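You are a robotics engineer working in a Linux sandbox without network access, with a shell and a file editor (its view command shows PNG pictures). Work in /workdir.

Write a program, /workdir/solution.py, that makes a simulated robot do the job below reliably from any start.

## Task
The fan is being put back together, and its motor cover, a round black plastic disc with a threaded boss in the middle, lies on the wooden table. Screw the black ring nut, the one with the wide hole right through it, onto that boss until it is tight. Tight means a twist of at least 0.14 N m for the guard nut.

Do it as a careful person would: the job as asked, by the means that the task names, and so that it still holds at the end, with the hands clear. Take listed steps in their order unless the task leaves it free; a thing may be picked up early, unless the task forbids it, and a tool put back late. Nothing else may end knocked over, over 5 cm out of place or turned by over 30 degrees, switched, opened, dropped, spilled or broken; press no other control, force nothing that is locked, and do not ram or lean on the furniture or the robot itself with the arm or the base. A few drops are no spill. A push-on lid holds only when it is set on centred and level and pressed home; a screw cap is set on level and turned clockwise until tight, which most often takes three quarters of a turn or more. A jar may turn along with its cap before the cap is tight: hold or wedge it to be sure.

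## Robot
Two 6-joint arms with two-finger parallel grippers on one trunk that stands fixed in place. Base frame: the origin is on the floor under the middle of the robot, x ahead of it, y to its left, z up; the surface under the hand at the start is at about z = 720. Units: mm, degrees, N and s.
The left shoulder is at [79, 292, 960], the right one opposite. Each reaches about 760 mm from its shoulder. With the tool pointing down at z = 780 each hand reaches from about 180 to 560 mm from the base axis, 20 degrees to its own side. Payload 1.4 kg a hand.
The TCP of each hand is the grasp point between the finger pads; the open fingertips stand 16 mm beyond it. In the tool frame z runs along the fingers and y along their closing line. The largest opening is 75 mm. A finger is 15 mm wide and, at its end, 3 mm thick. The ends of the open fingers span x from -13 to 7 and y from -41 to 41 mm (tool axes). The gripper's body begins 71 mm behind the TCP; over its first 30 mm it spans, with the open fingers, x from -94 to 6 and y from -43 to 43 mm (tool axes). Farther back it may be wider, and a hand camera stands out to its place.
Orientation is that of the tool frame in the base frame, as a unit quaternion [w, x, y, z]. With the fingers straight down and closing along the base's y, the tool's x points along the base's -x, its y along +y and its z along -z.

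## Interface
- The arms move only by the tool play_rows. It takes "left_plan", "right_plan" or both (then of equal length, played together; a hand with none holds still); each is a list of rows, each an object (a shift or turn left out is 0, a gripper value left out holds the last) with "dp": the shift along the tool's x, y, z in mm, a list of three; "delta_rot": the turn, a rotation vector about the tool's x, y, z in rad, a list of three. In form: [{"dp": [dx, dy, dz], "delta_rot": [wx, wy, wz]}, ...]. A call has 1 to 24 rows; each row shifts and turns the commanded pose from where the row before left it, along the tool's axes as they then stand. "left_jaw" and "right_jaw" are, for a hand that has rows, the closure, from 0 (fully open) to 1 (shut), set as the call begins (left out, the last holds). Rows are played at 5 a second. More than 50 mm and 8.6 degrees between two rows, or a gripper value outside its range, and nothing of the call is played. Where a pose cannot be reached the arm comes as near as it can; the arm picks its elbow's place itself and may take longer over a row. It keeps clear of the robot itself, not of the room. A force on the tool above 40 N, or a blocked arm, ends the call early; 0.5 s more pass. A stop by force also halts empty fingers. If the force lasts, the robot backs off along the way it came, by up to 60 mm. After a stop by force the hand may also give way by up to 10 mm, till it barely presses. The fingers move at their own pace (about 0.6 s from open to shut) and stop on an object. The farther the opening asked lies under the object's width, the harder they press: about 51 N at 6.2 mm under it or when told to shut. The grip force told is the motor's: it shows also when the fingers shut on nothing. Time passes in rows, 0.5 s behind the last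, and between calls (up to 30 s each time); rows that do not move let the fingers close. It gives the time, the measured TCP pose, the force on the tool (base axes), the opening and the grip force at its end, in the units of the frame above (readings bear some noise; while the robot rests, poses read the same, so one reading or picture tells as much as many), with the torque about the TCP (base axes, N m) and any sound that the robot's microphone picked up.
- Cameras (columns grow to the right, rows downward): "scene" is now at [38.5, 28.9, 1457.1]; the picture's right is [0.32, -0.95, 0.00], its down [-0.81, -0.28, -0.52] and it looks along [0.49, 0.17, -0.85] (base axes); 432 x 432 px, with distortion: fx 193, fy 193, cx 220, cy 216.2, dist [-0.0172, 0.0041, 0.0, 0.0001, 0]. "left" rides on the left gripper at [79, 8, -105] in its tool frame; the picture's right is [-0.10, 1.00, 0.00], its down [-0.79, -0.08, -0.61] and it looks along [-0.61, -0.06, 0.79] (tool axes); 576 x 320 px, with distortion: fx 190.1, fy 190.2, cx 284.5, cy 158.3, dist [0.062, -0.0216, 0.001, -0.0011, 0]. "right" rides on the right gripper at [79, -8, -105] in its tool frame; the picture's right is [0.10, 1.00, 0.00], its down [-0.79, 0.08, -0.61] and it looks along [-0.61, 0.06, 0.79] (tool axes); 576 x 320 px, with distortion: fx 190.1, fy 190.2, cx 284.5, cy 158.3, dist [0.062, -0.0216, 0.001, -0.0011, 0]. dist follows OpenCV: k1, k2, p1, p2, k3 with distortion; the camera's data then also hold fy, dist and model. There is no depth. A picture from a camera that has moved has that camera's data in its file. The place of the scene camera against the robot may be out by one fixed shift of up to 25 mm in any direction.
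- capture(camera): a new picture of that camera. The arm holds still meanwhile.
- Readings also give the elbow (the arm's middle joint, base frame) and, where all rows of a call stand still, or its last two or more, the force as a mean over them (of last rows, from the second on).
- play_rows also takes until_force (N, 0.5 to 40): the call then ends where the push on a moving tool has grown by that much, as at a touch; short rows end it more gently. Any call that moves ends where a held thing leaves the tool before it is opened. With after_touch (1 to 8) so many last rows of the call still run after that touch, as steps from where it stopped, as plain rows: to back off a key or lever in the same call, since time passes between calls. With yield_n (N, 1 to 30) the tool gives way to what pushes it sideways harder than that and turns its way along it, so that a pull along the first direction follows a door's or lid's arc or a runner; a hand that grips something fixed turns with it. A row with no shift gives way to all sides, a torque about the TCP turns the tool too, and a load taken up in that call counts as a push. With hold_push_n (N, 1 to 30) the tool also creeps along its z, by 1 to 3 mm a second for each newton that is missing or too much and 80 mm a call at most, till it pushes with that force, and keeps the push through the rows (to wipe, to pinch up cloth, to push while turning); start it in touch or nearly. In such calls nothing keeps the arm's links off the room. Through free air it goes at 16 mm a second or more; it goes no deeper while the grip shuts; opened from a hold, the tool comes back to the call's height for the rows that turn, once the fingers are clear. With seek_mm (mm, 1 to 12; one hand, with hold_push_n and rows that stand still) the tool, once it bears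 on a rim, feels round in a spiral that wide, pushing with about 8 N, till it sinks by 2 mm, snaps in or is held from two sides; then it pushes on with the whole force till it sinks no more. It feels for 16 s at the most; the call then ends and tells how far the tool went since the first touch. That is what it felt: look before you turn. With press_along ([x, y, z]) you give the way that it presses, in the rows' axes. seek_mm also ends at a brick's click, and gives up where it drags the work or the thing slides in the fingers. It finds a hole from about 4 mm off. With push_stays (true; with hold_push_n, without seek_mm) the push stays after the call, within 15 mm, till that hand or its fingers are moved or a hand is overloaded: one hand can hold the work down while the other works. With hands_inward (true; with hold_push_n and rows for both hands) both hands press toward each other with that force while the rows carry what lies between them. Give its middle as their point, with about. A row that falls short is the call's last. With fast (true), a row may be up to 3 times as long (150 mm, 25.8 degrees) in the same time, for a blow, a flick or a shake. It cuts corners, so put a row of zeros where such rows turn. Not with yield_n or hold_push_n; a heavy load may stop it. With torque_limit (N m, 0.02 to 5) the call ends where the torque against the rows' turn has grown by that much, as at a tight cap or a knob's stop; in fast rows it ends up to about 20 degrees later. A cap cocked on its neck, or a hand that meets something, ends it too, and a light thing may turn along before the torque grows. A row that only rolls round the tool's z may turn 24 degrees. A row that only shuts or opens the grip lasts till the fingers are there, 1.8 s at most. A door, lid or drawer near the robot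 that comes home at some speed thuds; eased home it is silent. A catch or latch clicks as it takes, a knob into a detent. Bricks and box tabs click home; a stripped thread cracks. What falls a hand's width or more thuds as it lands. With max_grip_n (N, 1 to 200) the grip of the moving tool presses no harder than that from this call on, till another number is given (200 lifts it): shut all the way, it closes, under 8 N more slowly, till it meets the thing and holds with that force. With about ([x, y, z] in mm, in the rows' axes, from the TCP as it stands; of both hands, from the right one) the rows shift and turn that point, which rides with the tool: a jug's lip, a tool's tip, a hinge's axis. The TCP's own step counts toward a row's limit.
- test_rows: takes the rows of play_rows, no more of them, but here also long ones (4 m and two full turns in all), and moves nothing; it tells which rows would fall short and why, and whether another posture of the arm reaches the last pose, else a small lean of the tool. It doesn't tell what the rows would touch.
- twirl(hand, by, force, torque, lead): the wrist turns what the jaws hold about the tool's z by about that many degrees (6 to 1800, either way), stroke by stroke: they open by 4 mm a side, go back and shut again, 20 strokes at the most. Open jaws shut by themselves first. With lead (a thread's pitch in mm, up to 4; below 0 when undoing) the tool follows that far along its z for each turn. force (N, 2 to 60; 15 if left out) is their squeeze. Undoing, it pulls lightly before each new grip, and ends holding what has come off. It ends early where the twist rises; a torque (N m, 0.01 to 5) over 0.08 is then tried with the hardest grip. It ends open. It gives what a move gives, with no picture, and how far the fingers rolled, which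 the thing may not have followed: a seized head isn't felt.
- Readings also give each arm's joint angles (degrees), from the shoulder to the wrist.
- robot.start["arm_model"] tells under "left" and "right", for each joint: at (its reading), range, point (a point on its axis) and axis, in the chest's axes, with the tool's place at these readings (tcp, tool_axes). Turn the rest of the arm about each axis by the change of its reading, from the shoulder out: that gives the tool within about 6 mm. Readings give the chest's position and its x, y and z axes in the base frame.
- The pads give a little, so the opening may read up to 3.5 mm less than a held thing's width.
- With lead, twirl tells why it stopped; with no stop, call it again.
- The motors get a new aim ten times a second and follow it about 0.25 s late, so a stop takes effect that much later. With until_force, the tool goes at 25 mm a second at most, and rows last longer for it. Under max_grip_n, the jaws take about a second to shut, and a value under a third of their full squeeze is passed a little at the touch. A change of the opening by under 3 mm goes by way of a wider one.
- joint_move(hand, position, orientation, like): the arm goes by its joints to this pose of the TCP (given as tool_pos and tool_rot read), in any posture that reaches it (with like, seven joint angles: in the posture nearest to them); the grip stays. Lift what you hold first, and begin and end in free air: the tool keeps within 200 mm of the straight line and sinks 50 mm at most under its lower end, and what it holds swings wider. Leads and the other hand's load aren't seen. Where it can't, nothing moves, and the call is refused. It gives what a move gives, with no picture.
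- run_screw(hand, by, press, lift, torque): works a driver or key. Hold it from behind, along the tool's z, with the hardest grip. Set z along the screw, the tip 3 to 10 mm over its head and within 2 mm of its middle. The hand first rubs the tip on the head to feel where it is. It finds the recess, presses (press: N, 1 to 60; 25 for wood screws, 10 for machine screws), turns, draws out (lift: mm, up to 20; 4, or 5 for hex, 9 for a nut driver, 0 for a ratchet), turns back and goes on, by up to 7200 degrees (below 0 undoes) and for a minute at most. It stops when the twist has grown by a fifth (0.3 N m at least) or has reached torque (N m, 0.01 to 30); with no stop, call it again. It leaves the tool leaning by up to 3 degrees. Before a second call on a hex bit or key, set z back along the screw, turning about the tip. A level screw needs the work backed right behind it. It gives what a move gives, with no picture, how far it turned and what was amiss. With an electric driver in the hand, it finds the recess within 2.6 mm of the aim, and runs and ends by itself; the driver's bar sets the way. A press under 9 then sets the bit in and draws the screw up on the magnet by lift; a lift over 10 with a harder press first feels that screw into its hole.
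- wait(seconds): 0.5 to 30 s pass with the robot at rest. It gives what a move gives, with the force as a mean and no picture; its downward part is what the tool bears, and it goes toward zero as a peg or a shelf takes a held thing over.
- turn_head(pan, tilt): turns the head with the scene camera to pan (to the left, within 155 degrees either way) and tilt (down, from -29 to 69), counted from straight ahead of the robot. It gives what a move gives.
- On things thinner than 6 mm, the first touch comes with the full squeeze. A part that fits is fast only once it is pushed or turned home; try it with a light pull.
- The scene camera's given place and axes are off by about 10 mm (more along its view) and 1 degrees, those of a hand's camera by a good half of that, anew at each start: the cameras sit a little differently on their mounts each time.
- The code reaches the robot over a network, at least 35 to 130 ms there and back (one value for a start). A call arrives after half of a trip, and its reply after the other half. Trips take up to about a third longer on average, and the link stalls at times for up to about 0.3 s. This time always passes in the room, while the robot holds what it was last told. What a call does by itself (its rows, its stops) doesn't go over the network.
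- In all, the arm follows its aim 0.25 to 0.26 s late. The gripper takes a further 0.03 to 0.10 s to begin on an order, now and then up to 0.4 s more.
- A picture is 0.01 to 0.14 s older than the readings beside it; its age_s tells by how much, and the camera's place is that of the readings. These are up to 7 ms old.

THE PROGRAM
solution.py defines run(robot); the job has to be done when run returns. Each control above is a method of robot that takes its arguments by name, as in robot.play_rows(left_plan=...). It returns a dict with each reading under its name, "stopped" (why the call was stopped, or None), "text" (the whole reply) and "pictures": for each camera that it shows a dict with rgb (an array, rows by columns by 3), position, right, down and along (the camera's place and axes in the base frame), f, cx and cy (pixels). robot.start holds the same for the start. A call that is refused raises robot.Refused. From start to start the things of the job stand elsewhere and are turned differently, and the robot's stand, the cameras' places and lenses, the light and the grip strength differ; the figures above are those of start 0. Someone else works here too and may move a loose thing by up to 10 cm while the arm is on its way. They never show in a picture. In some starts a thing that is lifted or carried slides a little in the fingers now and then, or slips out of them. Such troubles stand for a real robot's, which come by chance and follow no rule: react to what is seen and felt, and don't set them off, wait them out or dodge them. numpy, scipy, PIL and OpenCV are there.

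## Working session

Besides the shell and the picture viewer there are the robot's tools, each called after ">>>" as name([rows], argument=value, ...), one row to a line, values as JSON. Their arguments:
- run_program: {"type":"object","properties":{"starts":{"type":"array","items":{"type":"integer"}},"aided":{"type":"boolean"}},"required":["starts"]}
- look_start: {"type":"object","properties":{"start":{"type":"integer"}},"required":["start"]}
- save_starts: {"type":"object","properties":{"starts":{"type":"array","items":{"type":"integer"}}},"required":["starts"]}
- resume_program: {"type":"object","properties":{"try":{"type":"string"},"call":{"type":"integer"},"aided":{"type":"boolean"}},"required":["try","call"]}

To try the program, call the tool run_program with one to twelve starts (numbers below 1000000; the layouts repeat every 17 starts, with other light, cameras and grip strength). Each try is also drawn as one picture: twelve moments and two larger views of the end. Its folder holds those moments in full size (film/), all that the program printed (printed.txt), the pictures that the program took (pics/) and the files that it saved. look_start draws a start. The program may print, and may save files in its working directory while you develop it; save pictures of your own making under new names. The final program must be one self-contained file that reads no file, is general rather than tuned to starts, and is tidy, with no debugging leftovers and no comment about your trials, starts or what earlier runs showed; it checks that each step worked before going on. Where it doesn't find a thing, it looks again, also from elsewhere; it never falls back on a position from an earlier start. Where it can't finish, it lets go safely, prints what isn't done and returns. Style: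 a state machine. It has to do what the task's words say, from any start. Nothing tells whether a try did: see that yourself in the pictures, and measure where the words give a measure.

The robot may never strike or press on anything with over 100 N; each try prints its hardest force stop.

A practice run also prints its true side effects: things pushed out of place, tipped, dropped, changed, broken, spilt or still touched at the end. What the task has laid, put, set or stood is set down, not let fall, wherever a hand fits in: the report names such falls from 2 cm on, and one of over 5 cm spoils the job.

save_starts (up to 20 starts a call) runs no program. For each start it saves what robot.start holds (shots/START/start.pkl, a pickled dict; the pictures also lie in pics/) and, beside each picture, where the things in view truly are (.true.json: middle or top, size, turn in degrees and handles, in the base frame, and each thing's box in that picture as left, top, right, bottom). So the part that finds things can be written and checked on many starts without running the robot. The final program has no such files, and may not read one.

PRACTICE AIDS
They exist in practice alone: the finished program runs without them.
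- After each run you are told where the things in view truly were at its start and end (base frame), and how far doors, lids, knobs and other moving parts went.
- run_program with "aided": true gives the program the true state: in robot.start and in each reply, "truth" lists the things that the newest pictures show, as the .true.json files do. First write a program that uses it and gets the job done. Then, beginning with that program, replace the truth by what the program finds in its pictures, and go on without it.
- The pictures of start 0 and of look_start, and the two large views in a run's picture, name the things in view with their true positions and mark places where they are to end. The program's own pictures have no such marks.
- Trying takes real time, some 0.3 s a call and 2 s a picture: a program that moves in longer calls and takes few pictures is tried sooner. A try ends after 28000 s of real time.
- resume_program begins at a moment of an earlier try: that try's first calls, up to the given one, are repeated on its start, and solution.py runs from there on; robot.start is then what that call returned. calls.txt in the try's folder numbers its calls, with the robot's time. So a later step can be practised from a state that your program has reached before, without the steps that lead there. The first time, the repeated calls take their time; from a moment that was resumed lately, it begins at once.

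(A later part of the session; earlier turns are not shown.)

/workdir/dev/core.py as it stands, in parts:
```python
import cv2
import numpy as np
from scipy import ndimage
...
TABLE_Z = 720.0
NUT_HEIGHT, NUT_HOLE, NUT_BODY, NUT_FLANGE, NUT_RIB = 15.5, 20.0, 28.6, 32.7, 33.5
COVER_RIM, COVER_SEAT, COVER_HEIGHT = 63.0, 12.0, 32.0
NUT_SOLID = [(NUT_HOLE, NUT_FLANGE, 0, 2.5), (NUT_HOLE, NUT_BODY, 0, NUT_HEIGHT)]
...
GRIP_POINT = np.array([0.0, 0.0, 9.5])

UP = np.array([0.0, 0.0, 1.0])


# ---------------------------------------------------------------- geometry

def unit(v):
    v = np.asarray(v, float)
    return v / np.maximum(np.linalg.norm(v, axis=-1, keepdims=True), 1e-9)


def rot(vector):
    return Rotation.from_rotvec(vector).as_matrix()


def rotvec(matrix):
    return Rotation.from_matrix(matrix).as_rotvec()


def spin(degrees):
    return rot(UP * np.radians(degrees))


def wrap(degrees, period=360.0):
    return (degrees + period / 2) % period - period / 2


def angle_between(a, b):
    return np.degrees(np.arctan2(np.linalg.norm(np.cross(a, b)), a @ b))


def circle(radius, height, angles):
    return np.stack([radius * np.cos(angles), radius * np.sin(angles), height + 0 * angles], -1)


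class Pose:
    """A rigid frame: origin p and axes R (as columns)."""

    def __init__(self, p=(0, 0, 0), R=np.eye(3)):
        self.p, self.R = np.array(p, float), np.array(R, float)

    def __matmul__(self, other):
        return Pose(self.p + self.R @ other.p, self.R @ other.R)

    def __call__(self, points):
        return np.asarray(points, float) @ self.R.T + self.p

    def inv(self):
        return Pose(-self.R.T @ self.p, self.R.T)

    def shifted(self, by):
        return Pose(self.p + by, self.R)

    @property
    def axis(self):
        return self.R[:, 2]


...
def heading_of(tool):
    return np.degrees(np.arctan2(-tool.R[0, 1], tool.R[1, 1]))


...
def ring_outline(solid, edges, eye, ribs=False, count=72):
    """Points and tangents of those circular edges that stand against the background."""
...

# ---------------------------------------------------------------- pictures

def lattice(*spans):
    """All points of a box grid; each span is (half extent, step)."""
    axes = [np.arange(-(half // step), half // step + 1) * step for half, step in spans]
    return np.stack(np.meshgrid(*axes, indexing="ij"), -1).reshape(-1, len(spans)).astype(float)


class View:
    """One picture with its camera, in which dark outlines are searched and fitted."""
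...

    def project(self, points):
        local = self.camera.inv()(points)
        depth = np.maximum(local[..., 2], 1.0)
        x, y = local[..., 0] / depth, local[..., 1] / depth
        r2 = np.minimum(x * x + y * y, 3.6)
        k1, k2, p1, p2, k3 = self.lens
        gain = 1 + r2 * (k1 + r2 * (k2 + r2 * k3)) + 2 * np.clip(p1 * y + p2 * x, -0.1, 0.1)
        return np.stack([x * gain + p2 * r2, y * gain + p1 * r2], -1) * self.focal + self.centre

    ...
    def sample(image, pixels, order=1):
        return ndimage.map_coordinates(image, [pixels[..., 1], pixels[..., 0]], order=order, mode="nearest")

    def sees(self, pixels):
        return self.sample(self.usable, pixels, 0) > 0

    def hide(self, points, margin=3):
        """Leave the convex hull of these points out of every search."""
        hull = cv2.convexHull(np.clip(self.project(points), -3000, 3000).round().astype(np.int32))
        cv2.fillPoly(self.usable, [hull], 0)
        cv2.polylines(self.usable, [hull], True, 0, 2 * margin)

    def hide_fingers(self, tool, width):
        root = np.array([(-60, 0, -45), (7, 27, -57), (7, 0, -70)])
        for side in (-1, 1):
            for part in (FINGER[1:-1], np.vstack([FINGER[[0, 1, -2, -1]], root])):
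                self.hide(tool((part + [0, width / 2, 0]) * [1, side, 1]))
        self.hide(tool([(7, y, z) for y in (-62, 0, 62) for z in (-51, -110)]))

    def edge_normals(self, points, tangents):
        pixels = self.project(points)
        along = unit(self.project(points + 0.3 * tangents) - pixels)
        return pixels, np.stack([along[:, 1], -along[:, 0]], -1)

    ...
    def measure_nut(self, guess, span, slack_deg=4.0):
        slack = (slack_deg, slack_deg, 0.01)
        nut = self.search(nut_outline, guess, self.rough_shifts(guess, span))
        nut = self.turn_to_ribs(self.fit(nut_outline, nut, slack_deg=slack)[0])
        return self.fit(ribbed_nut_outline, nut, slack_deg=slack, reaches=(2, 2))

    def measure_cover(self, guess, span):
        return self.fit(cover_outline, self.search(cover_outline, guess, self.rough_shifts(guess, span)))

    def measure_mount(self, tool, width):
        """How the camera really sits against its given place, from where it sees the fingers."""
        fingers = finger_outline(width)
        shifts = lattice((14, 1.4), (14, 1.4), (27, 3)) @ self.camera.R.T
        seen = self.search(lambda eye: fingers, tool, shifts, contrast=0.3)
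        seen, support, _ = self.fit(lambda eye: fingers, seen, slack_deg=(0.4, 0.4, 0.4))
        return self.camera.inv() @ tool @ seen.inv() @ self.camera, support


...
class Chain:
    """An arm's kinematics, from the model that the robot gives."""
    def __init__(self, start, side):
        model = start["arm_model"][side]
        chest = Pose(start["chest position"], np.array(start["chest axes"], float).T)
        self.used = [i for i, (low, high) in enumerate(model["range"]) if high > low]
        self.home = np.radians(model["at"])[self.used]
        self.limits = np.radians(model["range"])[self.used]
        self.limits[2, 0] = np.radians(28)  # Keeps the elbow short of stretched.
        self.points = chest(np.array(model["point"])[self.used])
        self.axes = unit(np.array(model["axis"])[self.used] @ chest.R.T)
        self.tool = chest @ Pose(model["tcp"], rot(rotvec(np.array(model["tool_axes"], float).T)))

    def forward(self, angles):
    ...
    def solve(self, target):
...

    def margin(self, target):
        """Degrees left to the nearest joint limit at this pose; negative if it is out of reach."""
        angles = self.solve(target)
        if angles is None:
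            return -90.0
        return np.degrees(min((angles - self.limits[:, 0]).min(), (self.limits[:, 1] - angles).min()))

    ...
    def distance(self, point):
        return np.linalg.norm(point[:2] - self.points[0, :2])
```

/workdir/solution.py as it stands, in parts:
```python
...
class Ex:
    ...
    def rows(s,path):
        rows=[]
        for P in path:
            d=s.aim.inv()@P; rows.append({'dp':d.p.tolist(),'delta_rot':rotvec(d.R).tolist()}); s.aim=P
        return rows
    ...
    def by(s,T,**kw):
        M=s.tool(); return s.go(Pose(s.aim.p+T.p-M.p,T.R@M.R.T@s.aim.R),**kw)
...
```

View /workdir/runs/011_start1/film.png

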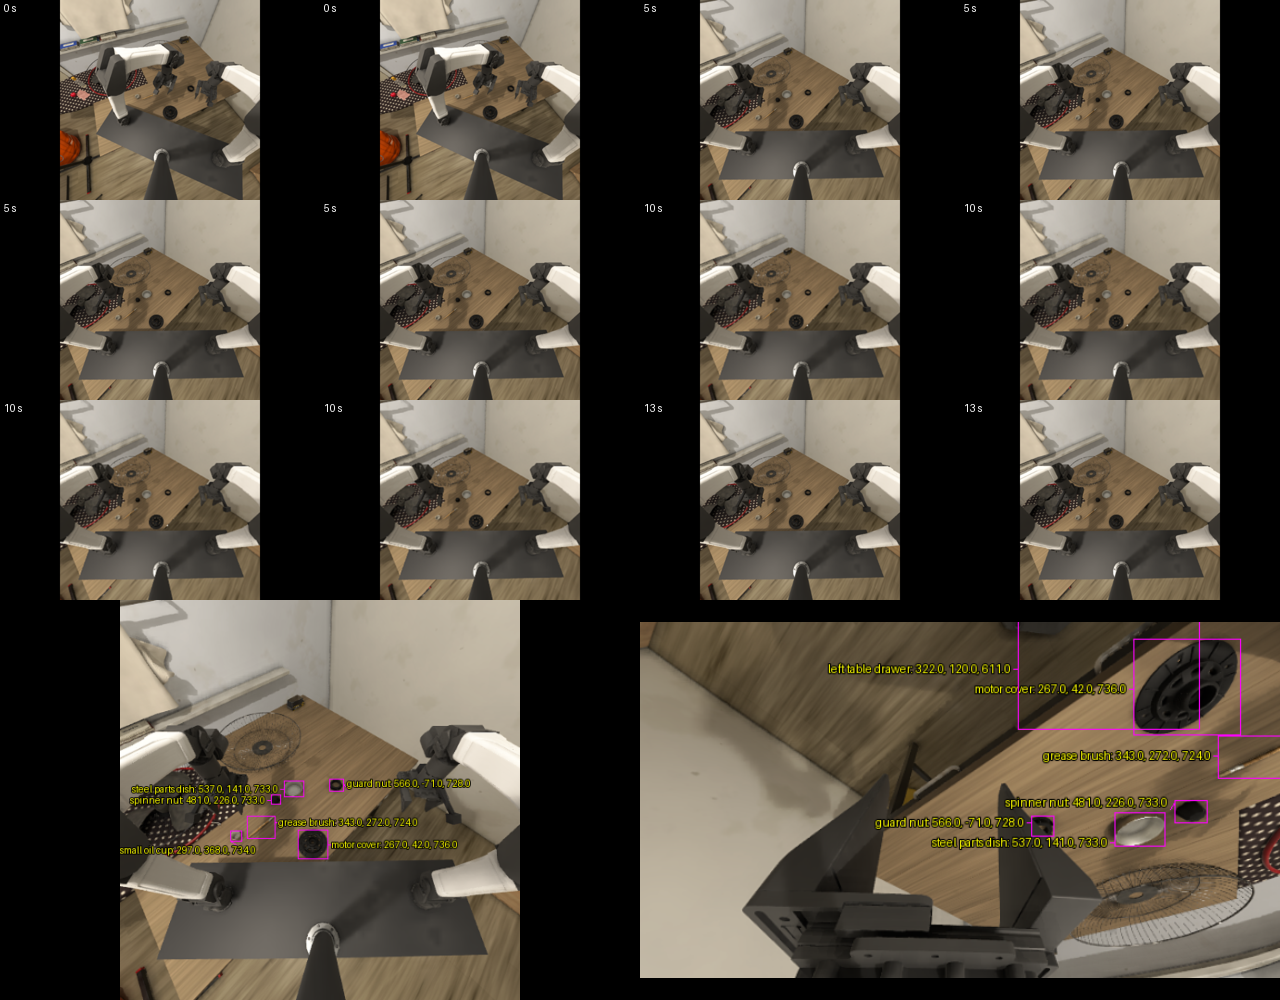

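```bash
cd /workdir/dev; python3 - <<'E'
s=open('core.py').read()
s=s.replace('''    def measure_mount(self, tool, width):''','''    def measure_nut_height(self, cover):
        """How high the nut sits on the boss, from its top edge against the table; None if that is not seen."""
        self.hide(cover(cylinder(COVER_RIM, 0, 2)), 2)
        heights, contrasts = np.arange(10, 36, 0.25), []
        for height in heights:
            nut = cover @ Pose(UP * height)
            points, tangents = ring_outline(NUT_SOLID, [(NUT_BODY, NUT_HEIGHT, 1)], nut.inv()(self.camera.p))
            pixels, normals = self.edge_normals(nut(points), tangents @ nut.R.T)
            step = self.sample(self.log_tone, pixels + normals) - self.sample(self.log_tone, pixels - normals)
            contrasts.append(np.maximum(step, 0) @ self.sees(pixels))
        self.dbg = max(contrasts)
        return heights[np.argmax(contrasts)] if max(contrasts) > 6 else None

    def measure_mount(self, tool, width):''')
s=s.replace('''    def edge_normals(self, points, tangents):''','''    def brownness(self, points):
        """How much like bare wood the picture is at each of these points that it shows."""
        pixels = self.project(points)
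        smooth = cv2.GaussianBlur(self.rgb.astype(np.float32), (0, 0), 1.5)
        red, green, blue = (self.sample(smooth[..., i], pixels[self.sees(pixels)]) for i in range(3))
        return (red - blue) / (red + green + blue + 30)

    def spot(self, body, surround, hole=None):
        """Where on the table something dark of this shape lies on lighter ground; None if nowhere."""
        places = lattice((330, 3), (450, 3), (0, 1)) + WORK_CENTRE
        places = places[self.sees(self.project(places))]

        def tones(points):
            return np.sort(self.sample(self.log_tone, self.project(places[:, None] + points)), 1)

        dark = tones(body)
        contrast = tones(surround)[:, 2] - dark[:, -len(body) // 6]
        if hole is not None:
            contrast = np.minimum(contrast, 2 * (tones(hole)[:, 0] - dark.mean(1)))
        for best in np.argsort(-contrast)[:60]:
            ground = self.brownness(places[best] + surround)
            if contrast[best] > 0.3 and (ground > 0.06).sum() >= 0.6 * len(surround):
                return Pose(places[best])
        return None

    def spot_nut(self):
        return self.spot(circle(25, 10, CLOCK), circle(46, 6, CLOCK), [UP * 8])

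    def spot_cover(self):
        return self.spot(np.vstack([circle(52, 1, CLOCK), circle(28, 12, CLOCK[::2])]), circle(74, 1, CLOCK))

    def edge_normals(self, points, tangents):''')
s=s.replace('''class Pose:''','''def cylinder(radius, bottom, top):
    angles = np.radians(np.arange(0, 360, 15))
    return np.vstack([circle(radius, bottom, angles), circle(radius, top, angles)])


class Pose:''')
s=s.replace('''UP = np.array([0.0, 0.0, 1.0])
''','''UP = np.array([0.0, 0.0, 1.0])
CLOCK = np.radians(np.arange(0, 360, 30))
WORK_CENTRE = np.array([480.0, 0.0, TABLE_Z])

# Heights of the nut's underside over the table, in mm.
CARRY_HEIGHT, OVER_BOSS, ON_THREAD, SEATED = 37.0, 42.0, 22.0, 15.0
PITCH = 2.5

# Pressing down while turning makes the table hold the cover against the twist.
TURN_PUSH = 22.0  # N
TIGHT_TWIST = 0.22  # N m over the twist of the free-running nut

LEANS = (14, 20, 25, 30, 35, 40, 7, 0)
MAX_SETBACKS, MAX_STROKES = 10, 40
''')
s=s.replace('''    def margin(self, target):''','''    def all_joints(self, angles):
        readings = np.zeros(self.count)
        readings[self.used] = np.degrees(angles)
        return readings.tolist()

    def margin(self, target):''')
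s=s.replace('''        self.home = np.radians''','''        self.count = len(model["range"])
        self.home = np.radians''')
open('core.py','w').write(s)
E
cat > job.py <<'E'


class Setback(Exception):
    """A step did not end as it should have."""


class Arm:
    """One soft arm with its camera. Its aim runs ahead of the wanted pose by what sag, friction and load take."""

    STIFFNESS = np.array([80.0, 80.0, 80.0, 20.0, 10.0, 10.0])  # N m a radian
    FRICTION = np.radians([0.2, 0.65, 0.35, 0.3, 0.3, 0.25])

    def __init__(self, robot, side):
        self.robot, self.side = robot, side
        self.chain = Chain(robot.start, side)
        self.read(robot.start)
        self.camera_to_tool = View(robot.start["pictures"][side]).camera.inv() @ self.tool
        self.mount, self.mount_support = Pose(), 0.0
        self.aim = self.wanted = self.tool
        self.sag, self.lead, self.push = np.zeros(6), np.zeros(6), np.zeros(3)

    def read(self, reply):
        w, x, y, z = reply[f"{self.side}_tool_rot"]
        self.tool = Pose(reply[f"{self.side}_tool_pos"], Rotation.from_quat([x, y, z, w]).as_matrix())
        self.width = reply[f"{self.side}_width"]
        self.torque = np.array(reply[f"{self.side}_torque"])

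    @property
    def holds_nut(self):
        return 2 * NUT_BODY - 5 < self.width < 2 * NUT_RIB + 3

    def look(self):
        picture = self.robot.capture(camera=self.side)["pictures"][self.side]
        plain = View(picture)
        self.tool = plain.camera @ self.camera_to_tool
        if self.mount_support < 0.93 and not self.holds_nut:
            mount, support = plain.measure_mount(self.tool, self.width)
            if support > max(self.mount_support, 0.5):
                self.mount, self.mount_support = mount, support
        view = View(picture, self.mount)
        view.hide_fingers(self.tool, self.width)
        return view

    def angles_at(self, pose):
        angles = self.chain.solve(pose)
        if angles is None:
            raise Setback(f"a pose is out of the {self.side} arm's reach")
        return angles

    def aim_for(self, angles, push):
        tool, jacobian = self.chain.forward(angles)
        load = jacobian.T @ np.r_[push, np.cross(tool.R @ GRIP_POINT, push)] / 1000
        return self.chain.forward(angles + self.sag + self.lead + load / self.STIFFNESS)[0]

    def heading(self, pose):
        bearing = self.chain.bearing(pose.p)
        return bearing + wrap(heading_of(pose) - bearing)

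    def path(self, start, end, step, turn_step):
        """Poses on a straight way, the hand turning the way round that the wrist allows."""
        shift, swing = end.p - start.p, self.heading(end) - self.heading(start)
        tilt = rotvec((spin(swing) @ start.R).T @ end.R)
        turn = abs(swing) + np.degrees(np.linalg.norm(tilt))
        count = int(max(np.linalg.norm(shift) / step, turn / turn_step)) + 1
        return [Pose(start.p + share * shift, spin(share * swing) @ start.R @ rot(share * tilt))
                for share in np.arange(1, count + 1) / count]

    def plan(self, aims):
        steps = [before.inv() @ after for before, after in zip([self.aim] + aims, aims)]
        return {f"{self.side}_plan": [{"dp": s.p.tolist(), "delta_rot": rotvec(s.R).tolist()} for s in steps]}

    def take(self, reply, aim):
        """Read a move's reply, and raise if the move did not get to its aim."""
        self.read(reply)
        self.aim = aim
        trouble = reply["stopped"] or next((key for key in reply if "out of reach" in key), None)
        if trouble:
            self.aim = self.wanted = self.tool
            self.sag, self.lead, self.push = np.zeros(6), np.zeros(6), np.zeros(3)
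            raise Setback(trouble)

    def follow(self, path, push=None, **options):
        """Play a path of wanted poses, while the push changes evenly to the one given."""
        angles = [self.angles_at(pose) for pose in [self.wanted] + path]
        pushes = np.linspace(self.push, self.push if push is None else push, len(angles))
        aims = [self.aim]
        for before, now, force in zip(angles, angles[1:], pushes[1:]):
            self.lead = np.clip(self.lead + 4 * (now - before), -self.FRICTION, self.FRICTION)
            aims += self.path(aims[-1], self.aim_for(now, force), 48, 8.4)
        aims = aims[1:] + aims[-1:]
        self.wanted, self.push = path[-1], pushes[-1]
        for first in range(0, len(aims), 24):
            part = aims[first:first + 24]
            self.take(self.robot.play_rows(**self.plan(part), **options), part[-1])

    def learn_sag(self):
        miss = self.angles_at(self.wanted) - self.angles_at(self.tool)
        self.sag = np.clip(self.sag + 0.8 * miss, -0.06, 0.06)

    def move(self, target, step=25.0, push=None):
        self.follow(self.path(self.wanted, target, step, 7), push)
        self.learn_sag()

    def travel(self, target):
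        """Go by the joints from one pose in free air to another."""
        x, y, z, w = Rotation.from_matrix(target.R).as_quat().tolist()
        like = self.chain.all_joints(self.angles_at(target))
        self.take(self.robot.joint_move(hand=self.side, position=target.p.tolist(), orientation=[w, x, y, z],
                                        like=like), target)
        self.wanted, self.sag, self.lead = target, np.zeros(6), np.zeros(6)

    def press(self, push):
        self.follow([self.tool] * 4, push)

    def shut(self):
        self.follow([self.wanted] * 5, **{f"{self.side}_jaw": 1.0})

    def let_go(self):
        if self.push.any():
            self.press(np.zeros(3))
        if self.width < 72:
            self.follow([self.wanted] * 4, **{f"{self.side}_jaw": 0.0})

    def park(self):
        """Let go, rise and go to where the arm hides little from the scene camera."""
        self.let_go()
        rise = TABLE_Z + 110 - self.tool.p[2]
        if rise > 15:
            self.move(self.tool.shifted(UP * min(rise, 40)), 12)
            self.move(self.lookout(self.wanted.p * (1, 1, 0) + UP * TABLE_Z, heading_of(self.wanted)))
        rest = grasp(np.r_[self.chain.points[0, :2], TABLE_Z] + (240, 0, 230), 0, 0)
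        if np.linalg.norm(self.wanted.p - rest.p) > 1:
            self.travel(rest)

    def reaches(self, poses, push=None):
        """Whether the arm can take all these poses, and give the push at the first."""
        if min(self.chain.margin(pose) for pose in poses) < 3:
            return False
        aims = list(poses)
        if push is not None:
            aims.append(self.aim_for(self.angles_at(poses[0]), push))
        return "fall short" not in self.robot.test_rows(**self.plan(aims))["text"]

    def can_turn_at(self, pose):
        return self.reaches([pose, pose.shifted(UP * 40)], -UP * TURN_PUSH)

    def free_headings(self, cover, lean):
        """The longest unbroken run of headings at which the hand can work on the boss."""
        runs = [[]]
        for heading in self.chain.bearing(cover.p) + np.arange(-110, 111, 10):
            if self.can_turn_at(cover @ grasp(UP * (ON_THREAD + 5), heading, lean)):
                runs[-1].append(heading)
            else:
                runs.append([])
        return max(runs, key=len)

    def lookout(self, place, heading=None):
        """A pose in free air from which the hand's camera sees this place on the table."""
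        bearing = self.chain.bearing(place)
        headings = bearing + np.array([0, 30, -30, 60, -60, 90, -90]) if heading is None else [heading]
        for short in (0, 40, 80, 120):
            point = place + spin(bearing) @ (-short, 0, 105)
            for lean in LEANS:
                for pose in (grasp(point, each, lean) for each in headings):
                    if self.reaches([pose, pose.shifted((-10, 0, 0))]):
                        return pose
        raise Setback(f"the {self.side} hand cannot get over the place")


# ---------------------------------------------------------------- the job

class Job:
    """A state machine: each state does one step, checks it, and returns the next state."""

    def __init__(self, robot):
        self.robot = robot
        self.arms = [Arm(robot, "right"), Arm(robot, "left")]
        self.arm = self.arms[0]
        self.cover = self.nut = None  # Where the working arm last saw them on the table.
        self.held = None  # The nut's pose in the tool frame while it is carried.
        self.wood = None  # The brownness of the table in the working arm's camera.
        self.height = None  # The nut's height once it is on the boss.
        self.flats = None  # A heading at which the pads come between the nut's ribs.
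        self.swing = None  # The lean and the headings for the strokes.
        self.free_twists = [0.08]
        self.strokes = 0

    def run(self):
        state, setbacks = self.survey, 0
        while state:
            try:
                state = state()
            except (Setback, self.robot.Refused) as trouble:
                print(f"Setback in {state.__name__}: {trouble}")
                setbacks += 1
                state = self.recover if setbacks < MAX_SETBACKS else self.give_up

    # Seeing

    def see_nut(self, view, guess, span):
        nut, support, visible = view.measure_nut(guess, span)
        if support < 0.65 or visible < 0.3:
            raise Setback("the nut is not where it was expected")
        return nut

    def see_cover(self, span):
        """Measure the cover afresh, past whatever hides it, and return the view."""
        view = self.arm.look()
        past = view.copy()
        if self.held is not None:
            past.hide((self.arm.tool @ self.held)(cylinder(NUT_RIB + 1, 0, NUT_HEIGHT)))
        elif self.height is not None and span < 20:
            past.hide(self.cover(cylinder(NUT_RIB + 1, self.height, self.height + NUT_HEIGHT)))
        cover, support, visible = past.measure_cover(self.cover, span)
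        if support < 0.7 or visible < 0.3:
            raise Setback("the cover is not where it was expected")
        self.cover = cover
        return view

    def views_of_table(self):
        """Views of the work place: from the head first, then from either hand."""
        for pan, tilt in ((0, 60), (-25, 52), (25, 52)):
            self.robot.turn_head(pan=pan, tilt=tilt)
            yield View(self.robot.capture(camera="scene")["pictures"]["scene"])
        for arm in self.arms:
            arm.travel(grasp(WORK_CENTRE + (-60, 0.3 * arm.chain.points[0, 1], 200), 0, 7))
            view = arm.look()
            arm.park()
            yield view

    # States

    def survey(self):
        for arm in sorted(self.arms, key=lambda arm: arm.tool.p[2]):
            arm.park()
        self.cover = self.nut = self.held = self.swing = None
        for view in self.views_of_table():
            self.cover = self.cover or view.spot_cover()
            if self.cover and self.height is not None:
                return self.choose_turning_arm
            self.nut = self.nut or view.spot_nut()
            if self.cover and self.nut:
                return self.inspect_parts
        raise Setback(f"the {'nut' if self.cover else 'cover'} is nowhere to be seen")

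    def inspect_parts(self):
        """Choose the arm that fetches the nut, and let it look at both parts from close by."""
        def effort(arm):
            to_nut, to_cover = arm.chain.distance(self.nut.p), arm.chain.distance(self.cover.p)
            return max(to_nut, to_cover) + 0.3 * to_cover if max(to_nut, to_cover) < REACH else 1000 + to_nut

        self.arm = arm = min(self.arms, key=effort)
        if arm.chain.distance(self.cover.p) < REACH + 40:
            arm.travel(arm.lookout(self.cover.p))
            self.see_cover(45)
        arm.travel(arm.lookout(self.nut.p))
        view = arm.look()
        self.nut = self.see_nut(view, self.nut, 45)
        self.wood = np.median(view.brownness(self.nut(cylinder(55, 0, 0))))
        return self.pick

    def choose_grip(self):
        """Heading and lean for gripping the nut between its ribs, if possible so that it also reaches the boss."""
        arm, nut = self.arm, self.nut
        ahead = arm.chain.bearing(nut.p) - heading_of(nut)
        grips = []
        for lean in LEANS:
            for heading in sorted(range(-180, 181, 60), key=lambda heading: abs(heading - ahead))[:3]:
                beyond = nut.shifted(spin(arm.chain.bearing(nut.p)) @ (6, 0, 0))
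                if arm.reaches([beyond @ grasp(UP * height, heading, lean) for height in (5, 58)]):
                    if len(arm.free_headings(self.cover, lean)) >= 5:
                        return heading, lean
                    grips.append((heading, lean))
                    break
        if not grips:
            raise Setback("the nut is out of reach")
        return grips[0]

    def pick(self):
        arm = self.arm
        heading, lean = self.choose_grip()
        for height, step in ((52, 15), (32, 10), (20, 6), (9, 5)):
            arm.move(self.nut @ grasp(UP * height, heading, lean), step)
            self.nut = self.see_nut(arm.look(), self.nut, 12)
        arm.shut()
        if not arm.holds_nut:
            raise Setback("the fingers missed the nut")
        self.held = arm.tool.inv() @ self.nut
        arm.move(arm.wanted.shifted(UP * (CARRY_HEIGHT - 10)), 10)
        self.measure_held()
        return self.carry

    def measure_held(self):
        arm = self.arm
        if not arm.holds_nut:
            raise Setback("the nut slipped out of the fingers")
        nut = self.see_nut(arm.look(), arm.tool @ self.held, 9)
        self.held = arm.tool.inv() @ nut

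    def hold_over(self, place, point, heading):
        """The tool pose that holds the nut level at this point of place."""
        hand = self.held.inv()
        return place @ Pose(point, spin(heading - heading_of(hand))) @ hand

    def carry(self):
        """Bring the nut to the cover's side, check how it sits in the fingers, and lift it over the boss."""
        arm = self.arm
        headings = arm.free_headings(self.cover, angle_between(self.held.axis, -UP))
        if len(headings) < 4:
            return self.hand_on
        heading = np.mean(headings)
        beside = 90 * unit(self.cover.inv()(self.nut.p) * (1, 1, 0))
        arm.move(self.hold_over(self.cover, beside + UP * CARRY_HEIGHT, heading))
        self.see_cover(20)
        for share in (0.7, 0):
            arm.move(self.hold_over(self.cover, share * beside + UP * OVER_BOSS, heading), 15)
            self.see_cover(12)
        return self.set_on

    def set_on(self):
        """Lower the nut over the boss; where it stays on the rim, turn it to and fro till it drops."""
        arm = self.arm
        heading = heading_of(self.cover.inv() @ arm.tool)
        for height in (39, 36, 33, 30, 27):
            arm.move(self.hold_over(self.cover, UP * height, heading), 3)
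            self.see_cover(6)
        for attempt in range(16):
            height = (self.cover.inv() @ arm.tool @ self.held).p[2]
            if height < ON_THREAD + 3:
                self.held, self.height = None, ON_THREAD
                return self.turn
            offset = circle(0.6 * np.sqrt(max(attempt - 1, 0)), height - 1, 2.4 * attempt)
            arm.move(self.hold_over(self.cover, offset, heading + 10 * (-1) ** attempt), 3, -3 * self.cover.axis)
            self.see_cover(6)
        raise Setback("the nut does not go over the boss")

    def turn(self):
        """One stroke: press the nut down and turn it clockwise till the wrist runs out or the twist rises."""
        arm, cover = self.arm, self.cover
        self.strokes += 1
        hand = cover.inv() @ arm.tool
        turned, stiff = 0, 0
        if arm.can_turn_at(arm.tool):
            arm.press(-TURN_PUSH * cover.axis)
        while stiff < 2:
            angles = turned + np.array([3, 6] if stiff else [5, 10, 15])
            path = [cover @ Pose(-UP * PITCH * angle / 360, spin(-angle)) @ hand for angle in angles]
            if not arm.can_turn_at(path[-1]):
                break
            arm.follow(path)
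            turned, self.flats = angles[-1], heading_of(arm.tool)
            twist = arm.torque @ cover.axis
            stiff = stiff + 1 if twist > np.median(self.free_twists) + TIGHT_TWIST else 0
            if not stiff:
                self.free_twists.append(twist)
        self.flats = heading_of(arm.tool)
        seen = self.see_cover(15).measure_nut_height(self.cover)
        self.height = seen or max(self.height - PITCH * turned / 360, SEATED)
        if stiff >= 2:
            return self.finish
        return self.regrip if self.swing else self.choose_turning_arm

    def lift_off(self):
        self.arm.let_go()
        self.arm.move(self.arm.wanted.shifted(self.cover.axis * 30), 10)

    def choose_turning_arm(self):
        """Choose the arm and lean with the longest strokes, and bring that hand over the boss."""
        best = (None, None, [])
        for lean, arm in product(LEANS, sorted(self.arms, key=lambda arm: arm is not self.arm)):
            headings = arm.free_headings(self.cover, lean)
            if len(headings) > len(best[2]):
                best = (arm, lean, headings)
            if len(headings) >= 13:
                break
        arm, lean, headings = best
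        if len(headings) < 4:
            raise Setback("no hand has room to turn the nut")
        if self.arm.holds_nut and arm is self.arm:
            self.lift_off()
        else:
            self.arm.park()
            self.arm = arm
            arm.travel(arm.lookout(self.cover.p, np.mean(headings)))
            self.see_cover(45)
            headings = arm.free_headings(self.cover, lean)
        self.swing = lean, headings
        return self.regrip

    def regrip(self):
        """Let go, swing back over the nut and take it again between its ribs."""
        arm, (lean, headings) = self.arm, self.swing
        if self.strokes >= MAX_STROKES:
            return self.give_up
        if arm.holds_nut:
            self.lift_off()
        heading = headings[-1] - (headings[-1] - self.flats) % 60
        if heading < headings[0] + 20:
            heading = headings[-1]
        for above, step, look in ((38, 20, True), (27, 5, False), (18, 5, True), (9, 5, False)):
            arm.move(self.cover @ grasp(UP * (self.height + above), heading, lean), step)
            if look:
                self.see_cover(15)
        arm.shut()
        if not arm.holds_nut:
            raise Setback("the fingers missed the nut on the boss")
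        self.see_cover(10)
        return self.turn

    def finish(self):
        self.lift_off()
        self.arm.park()
        print("Done: the nut is screwed down tight on the cover.")

    def put_down(self, places):
        """Set the held nut on the first of these places where the table is bare."""
        arm = self.arm
        for place in places:
            heading = arm.chain.bearing(place.p)
            over, down = (self.hold_over(place, UP * height, heading) for height in (CARRY_HEIGHT, 0))
            if not arm.reaches([over, down]):
                continue
            arm.move(over)
            ground = arm.look().brownness(place(np.vstack([cylinder(radius, 0, 0) for radius in (15, 35, 55)])))
            if np.mean(ground > 0.6 * self.wood) > 0.95:
                arm.move(down, 6)
                arm.press(-7 * UP)
                self.held = None
                return self.survey
        raise Setback("there is no free place to put the nut down")

    def places_on_the_way(self):
        way = self.cover.p - self.nut.p
        return [self.nut.shifted(unit(way) * gone) for gone in np.arange(0, max(np.linalg.norm(way) - 125, 1), 20)]

    def hand_on(self):
        """The boss is out of reach with this grip: put the nut down nearer to it, to be fetched again."""
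        return self.put_down(self.places_on_the_way()[::-1])

    def recover(self):
        if self.held is not None and self.arm.holds_nut:
            return self.put_down(self.places_on_the_way())
        return self.survey

    def give_up(self):
        for arm in self.arms:
            arm.park()
        print("Not done.")


def run(robot):
    Job(robot).run()
E
python3 - <<'E'
s=open('core.py').read()
s=s.replace("import cv2\n","from copy import copy\nfrom itertools import product\n\nimport cv2\n")
s=s.replace("LEANS = (","REACH = 615.0\nLEANS = (")
s=s.replace('''    def project(self, points):''','''    def copy(self):
        twin = copy(self)
        twin.usable = self.usable.copy()
        return twin

    def project(self, points):''')
open('core.py','w').write(s)
E
cat > debug.py <<'E'


# ================= DEBUG
import pickle, time, traceback
np.set_printoptions(precision=1, suppress=True, linewidth=220)
DBG = {'truth': {}, 'last': {}, 'log': []}
class Rec:
    def __init__(s, r):
        s.r = r; s.start = r.start; s.Refused = r.Refused; s.note('start', {}, r.start)
    def note(s, n, kw, o):
        for t in o.get('truth', []) or []: DBG['truth'][t['name']] = t
        if 'right_tool_pos' in o: DBG['last'] = o
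        if n != 'test_rows': DBG['log'].append((n, kw, dict(o)))
        DBG['n'] = DBG.get('n', -1) + 1
        extra = [l for l in o['text'].split('\n') if n in ('play_rows', 'joint_move') and not l.startswith(('time', 'left_', 'right_', 'chest', 'head', 'left joints allow', 'right joints allow', 'truth'))]
        if extra: print('   !!', extra)
        return o
    def __getattr__(s, n):
        return lambda **kw: s.note(n, kw, getattr(s.r, n)(**kw))
def tr():
    T = DBG['truth']
    return 'TRUE ' + ' '.join('%s y%d t%d' % (np.array(T[n]['centre']).astype(int), T[n]['yaw'], T[n].get('tilt', 0)) for n in ('guard nut', 'motor cover') if n in T) if T else ''
def fp(P): return '%s %s h%.0f' % (P.p, np.degrees(P.axis[:2]), heading_of(P))
def spy(cls, name, after=None, before=None):
    f = getattr(cls, name)
    def g(self, *a, **k):
        if before: before(self, *a, **k)
        r = f(self, *a, **k)
        if after: after(self, r, *a, **k)
        return r
    g.__name__ = name; setattr(cls, name, g)
def p_follow(a, r, path, *x, **k):
    o = DBG['last']; h = a.side
    print('   #%d mv' % DBG['n'], h[0], o['time_s'], a.tool(GRIP_POINT), 'hd %.0f' % heading_of(a.tool), 'e', a.tool.p - a.wanted.p, np.degrees(rotvec(a.tool.R @ a.wanted.R.T)), 'F', o[h + '_force'], 'Tz', o[h + '_torque'][2], 'w', a.width)
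spy(Arm, 'follow', p_follow); spy(Arm, 'travel', p_follow)
def p_cover(v, r, *a, **k):
    j = DBG['job']; c = r[0]; rel = c.inv() @ j.arm.tool
    print('   #%d cover' % DBG['n'], fp(c), 's%.2f v%.2f' % r[1:], 'NUT ' + fp(rel @ j.held) if j.held is not None else 'GRIP %s' % rel(GRIP_POINT), tr())
spy(View, 'measure_cover', p_cover)
def p_nut(v, r, *a, **k):
    j = DBG['job']; h = r[0].inv() @ j.arm.tool; h = Pose(R=spin(-heading_of(h))) @ h
    print('   #%d nut' % DBG['n'], fp(r[0]), 's%.2f v%.2f' % r[1:], 'grip', h(GRIP_POINT), 'lean %.1f roll %.1f' % (np.degrees(np.arcsin(h.axis[0])), np.degrees(h.R[2, 1])), tr())
spy(View, 'measure_nut', p_nut)
spy(View, 'measure_mount', lambda v, r, *a: print('   mount', r[0].p, np.degrees(rotvec(r[0].R)), '%.2f' % r[1]))
spy(View, 'measure_nut_height', lambda v, r, *a: print('   height', r, tr()))
spy(View, 'spot', lambda v, r, *a: print('   spot', r and r.p))
spy(Arm, 'free_headings', lambda a, r, c, lean: print('   free', a.side, '%.0f' % lean, np.array(r[:1] + r[-1:])))
STATES = [n for n in 'survey inspect_parts pick carry set_on turn choose_turning_arm regrip finish hand_on recover give_up put_down back_off inspect_boss'.split() if hasattr(Job, n)]
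for n in STATES: spy(Job, n, None, lambda j, *a, n=n: print('==', n, j.arm.side, DBG['last'].get('time_s'), 'cpu %.0f' % time.process_time()))
def run(robot):
    try:
        DBG['job'] = Job(Rec(robot)); DBG['job'].run()
    except Exception: traceback.print_exc(file=__import__('sys').stdout)
    pickle.dump([(n, kw, {k: v for k, v in o.items() if k != 'text'}) for n, kw, o in DBG['log']], open('log.pkl', 'wb'))
    print((' ' * 99 + '\n') * 25)
E
cat > mk.sh <<'E'
#!/bin/bash
cd /workdir/dev; if [ "$1" = final ]; then cat core.py job.py > ../solution.py; else cat core.py job.py debug.py > ../solution.py; fi; cat core.py job.py > full.py; python3 -c "import ast;ast.parse(open('/workdir/solution.py').read())"
E
chmod +x mk.sh; sed -i '/self.dbg = /d' core.py; ./mk.sh; cd ..; python3 -c "import solution"
```

```text
(no output)
```

>>> run_program(starts=[0], aided=true)

```text
start 0: the program ran to its end; ended at 259 s after 339 calls; force stops 0; side effects: none; picture: runs/012_start0/film.png
truly, at the start (base frame, mm): motor cover middle [328.0, -1.0, 736.0], turned -25.0 degrees; spinner nut middle [445.0, 262.0, 733.0], turned -45.0 degrees; steel parts dish middle [502.0, 177.0, 733.0], turned -45.0 degrees; grease brush middle [307.0, 307.0, 724.0], turned -45.0 degrees; guard nut middle [530.0, -35.0, 728.0], turned -45.0 degrees; small oil cup middle [262.0, 403.0, 734.0], turned -45.0 degrees; right table drawer middle [608.0, -166.0, 611.0], slid to 0.0 (shut 0.0, open 300.0); rim ring clip middle [325.0, 515.0, 727.0], turned to 80.0 degrees (shut 0.0, open 80.0)
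truly, at the end (base frame, mm): motor cover middle [329.0, -1.0, 736.0], turned -36.0 degrees; grease brush middle [307.0, 307.0, 724.0], turned -45.0 degrees; small oil cup middle [262.0, 403.0, 734.0], turned -45.0 degrees; spinner nut middle [445.0, 262.0, 733.0], turned -45.0 degrees; rim ring clip middle [325.0, 515.0, 727.0], turned to 80.0 degrees (shut 0.0, open 80.0); steel parts dish middle [502.0, 177.0, 733.0], turned -45.0 degrees; guard nut middle [329.0, -1.0, 743.0], turned 158.0 degrees; left table drawer middle [286.0, 155.0, 611.0], slid to 0.0 (shut 0.0, open 300.0)
truly, parts that move: right table drawer slides from 0 (shut) to 300 (open) mm: 0 at the start, 0 to 0 on the way, 0 at the end; rim ring clip turns from 0 (shut) to 80 (open) degrees: 80 at the start, 80 to 80 on the way, 80 at the end; left table drawer slides from 0 (shut) to 300 (open) mm: 0 at the start, 0 to 0 on the way, 0 at the end
```

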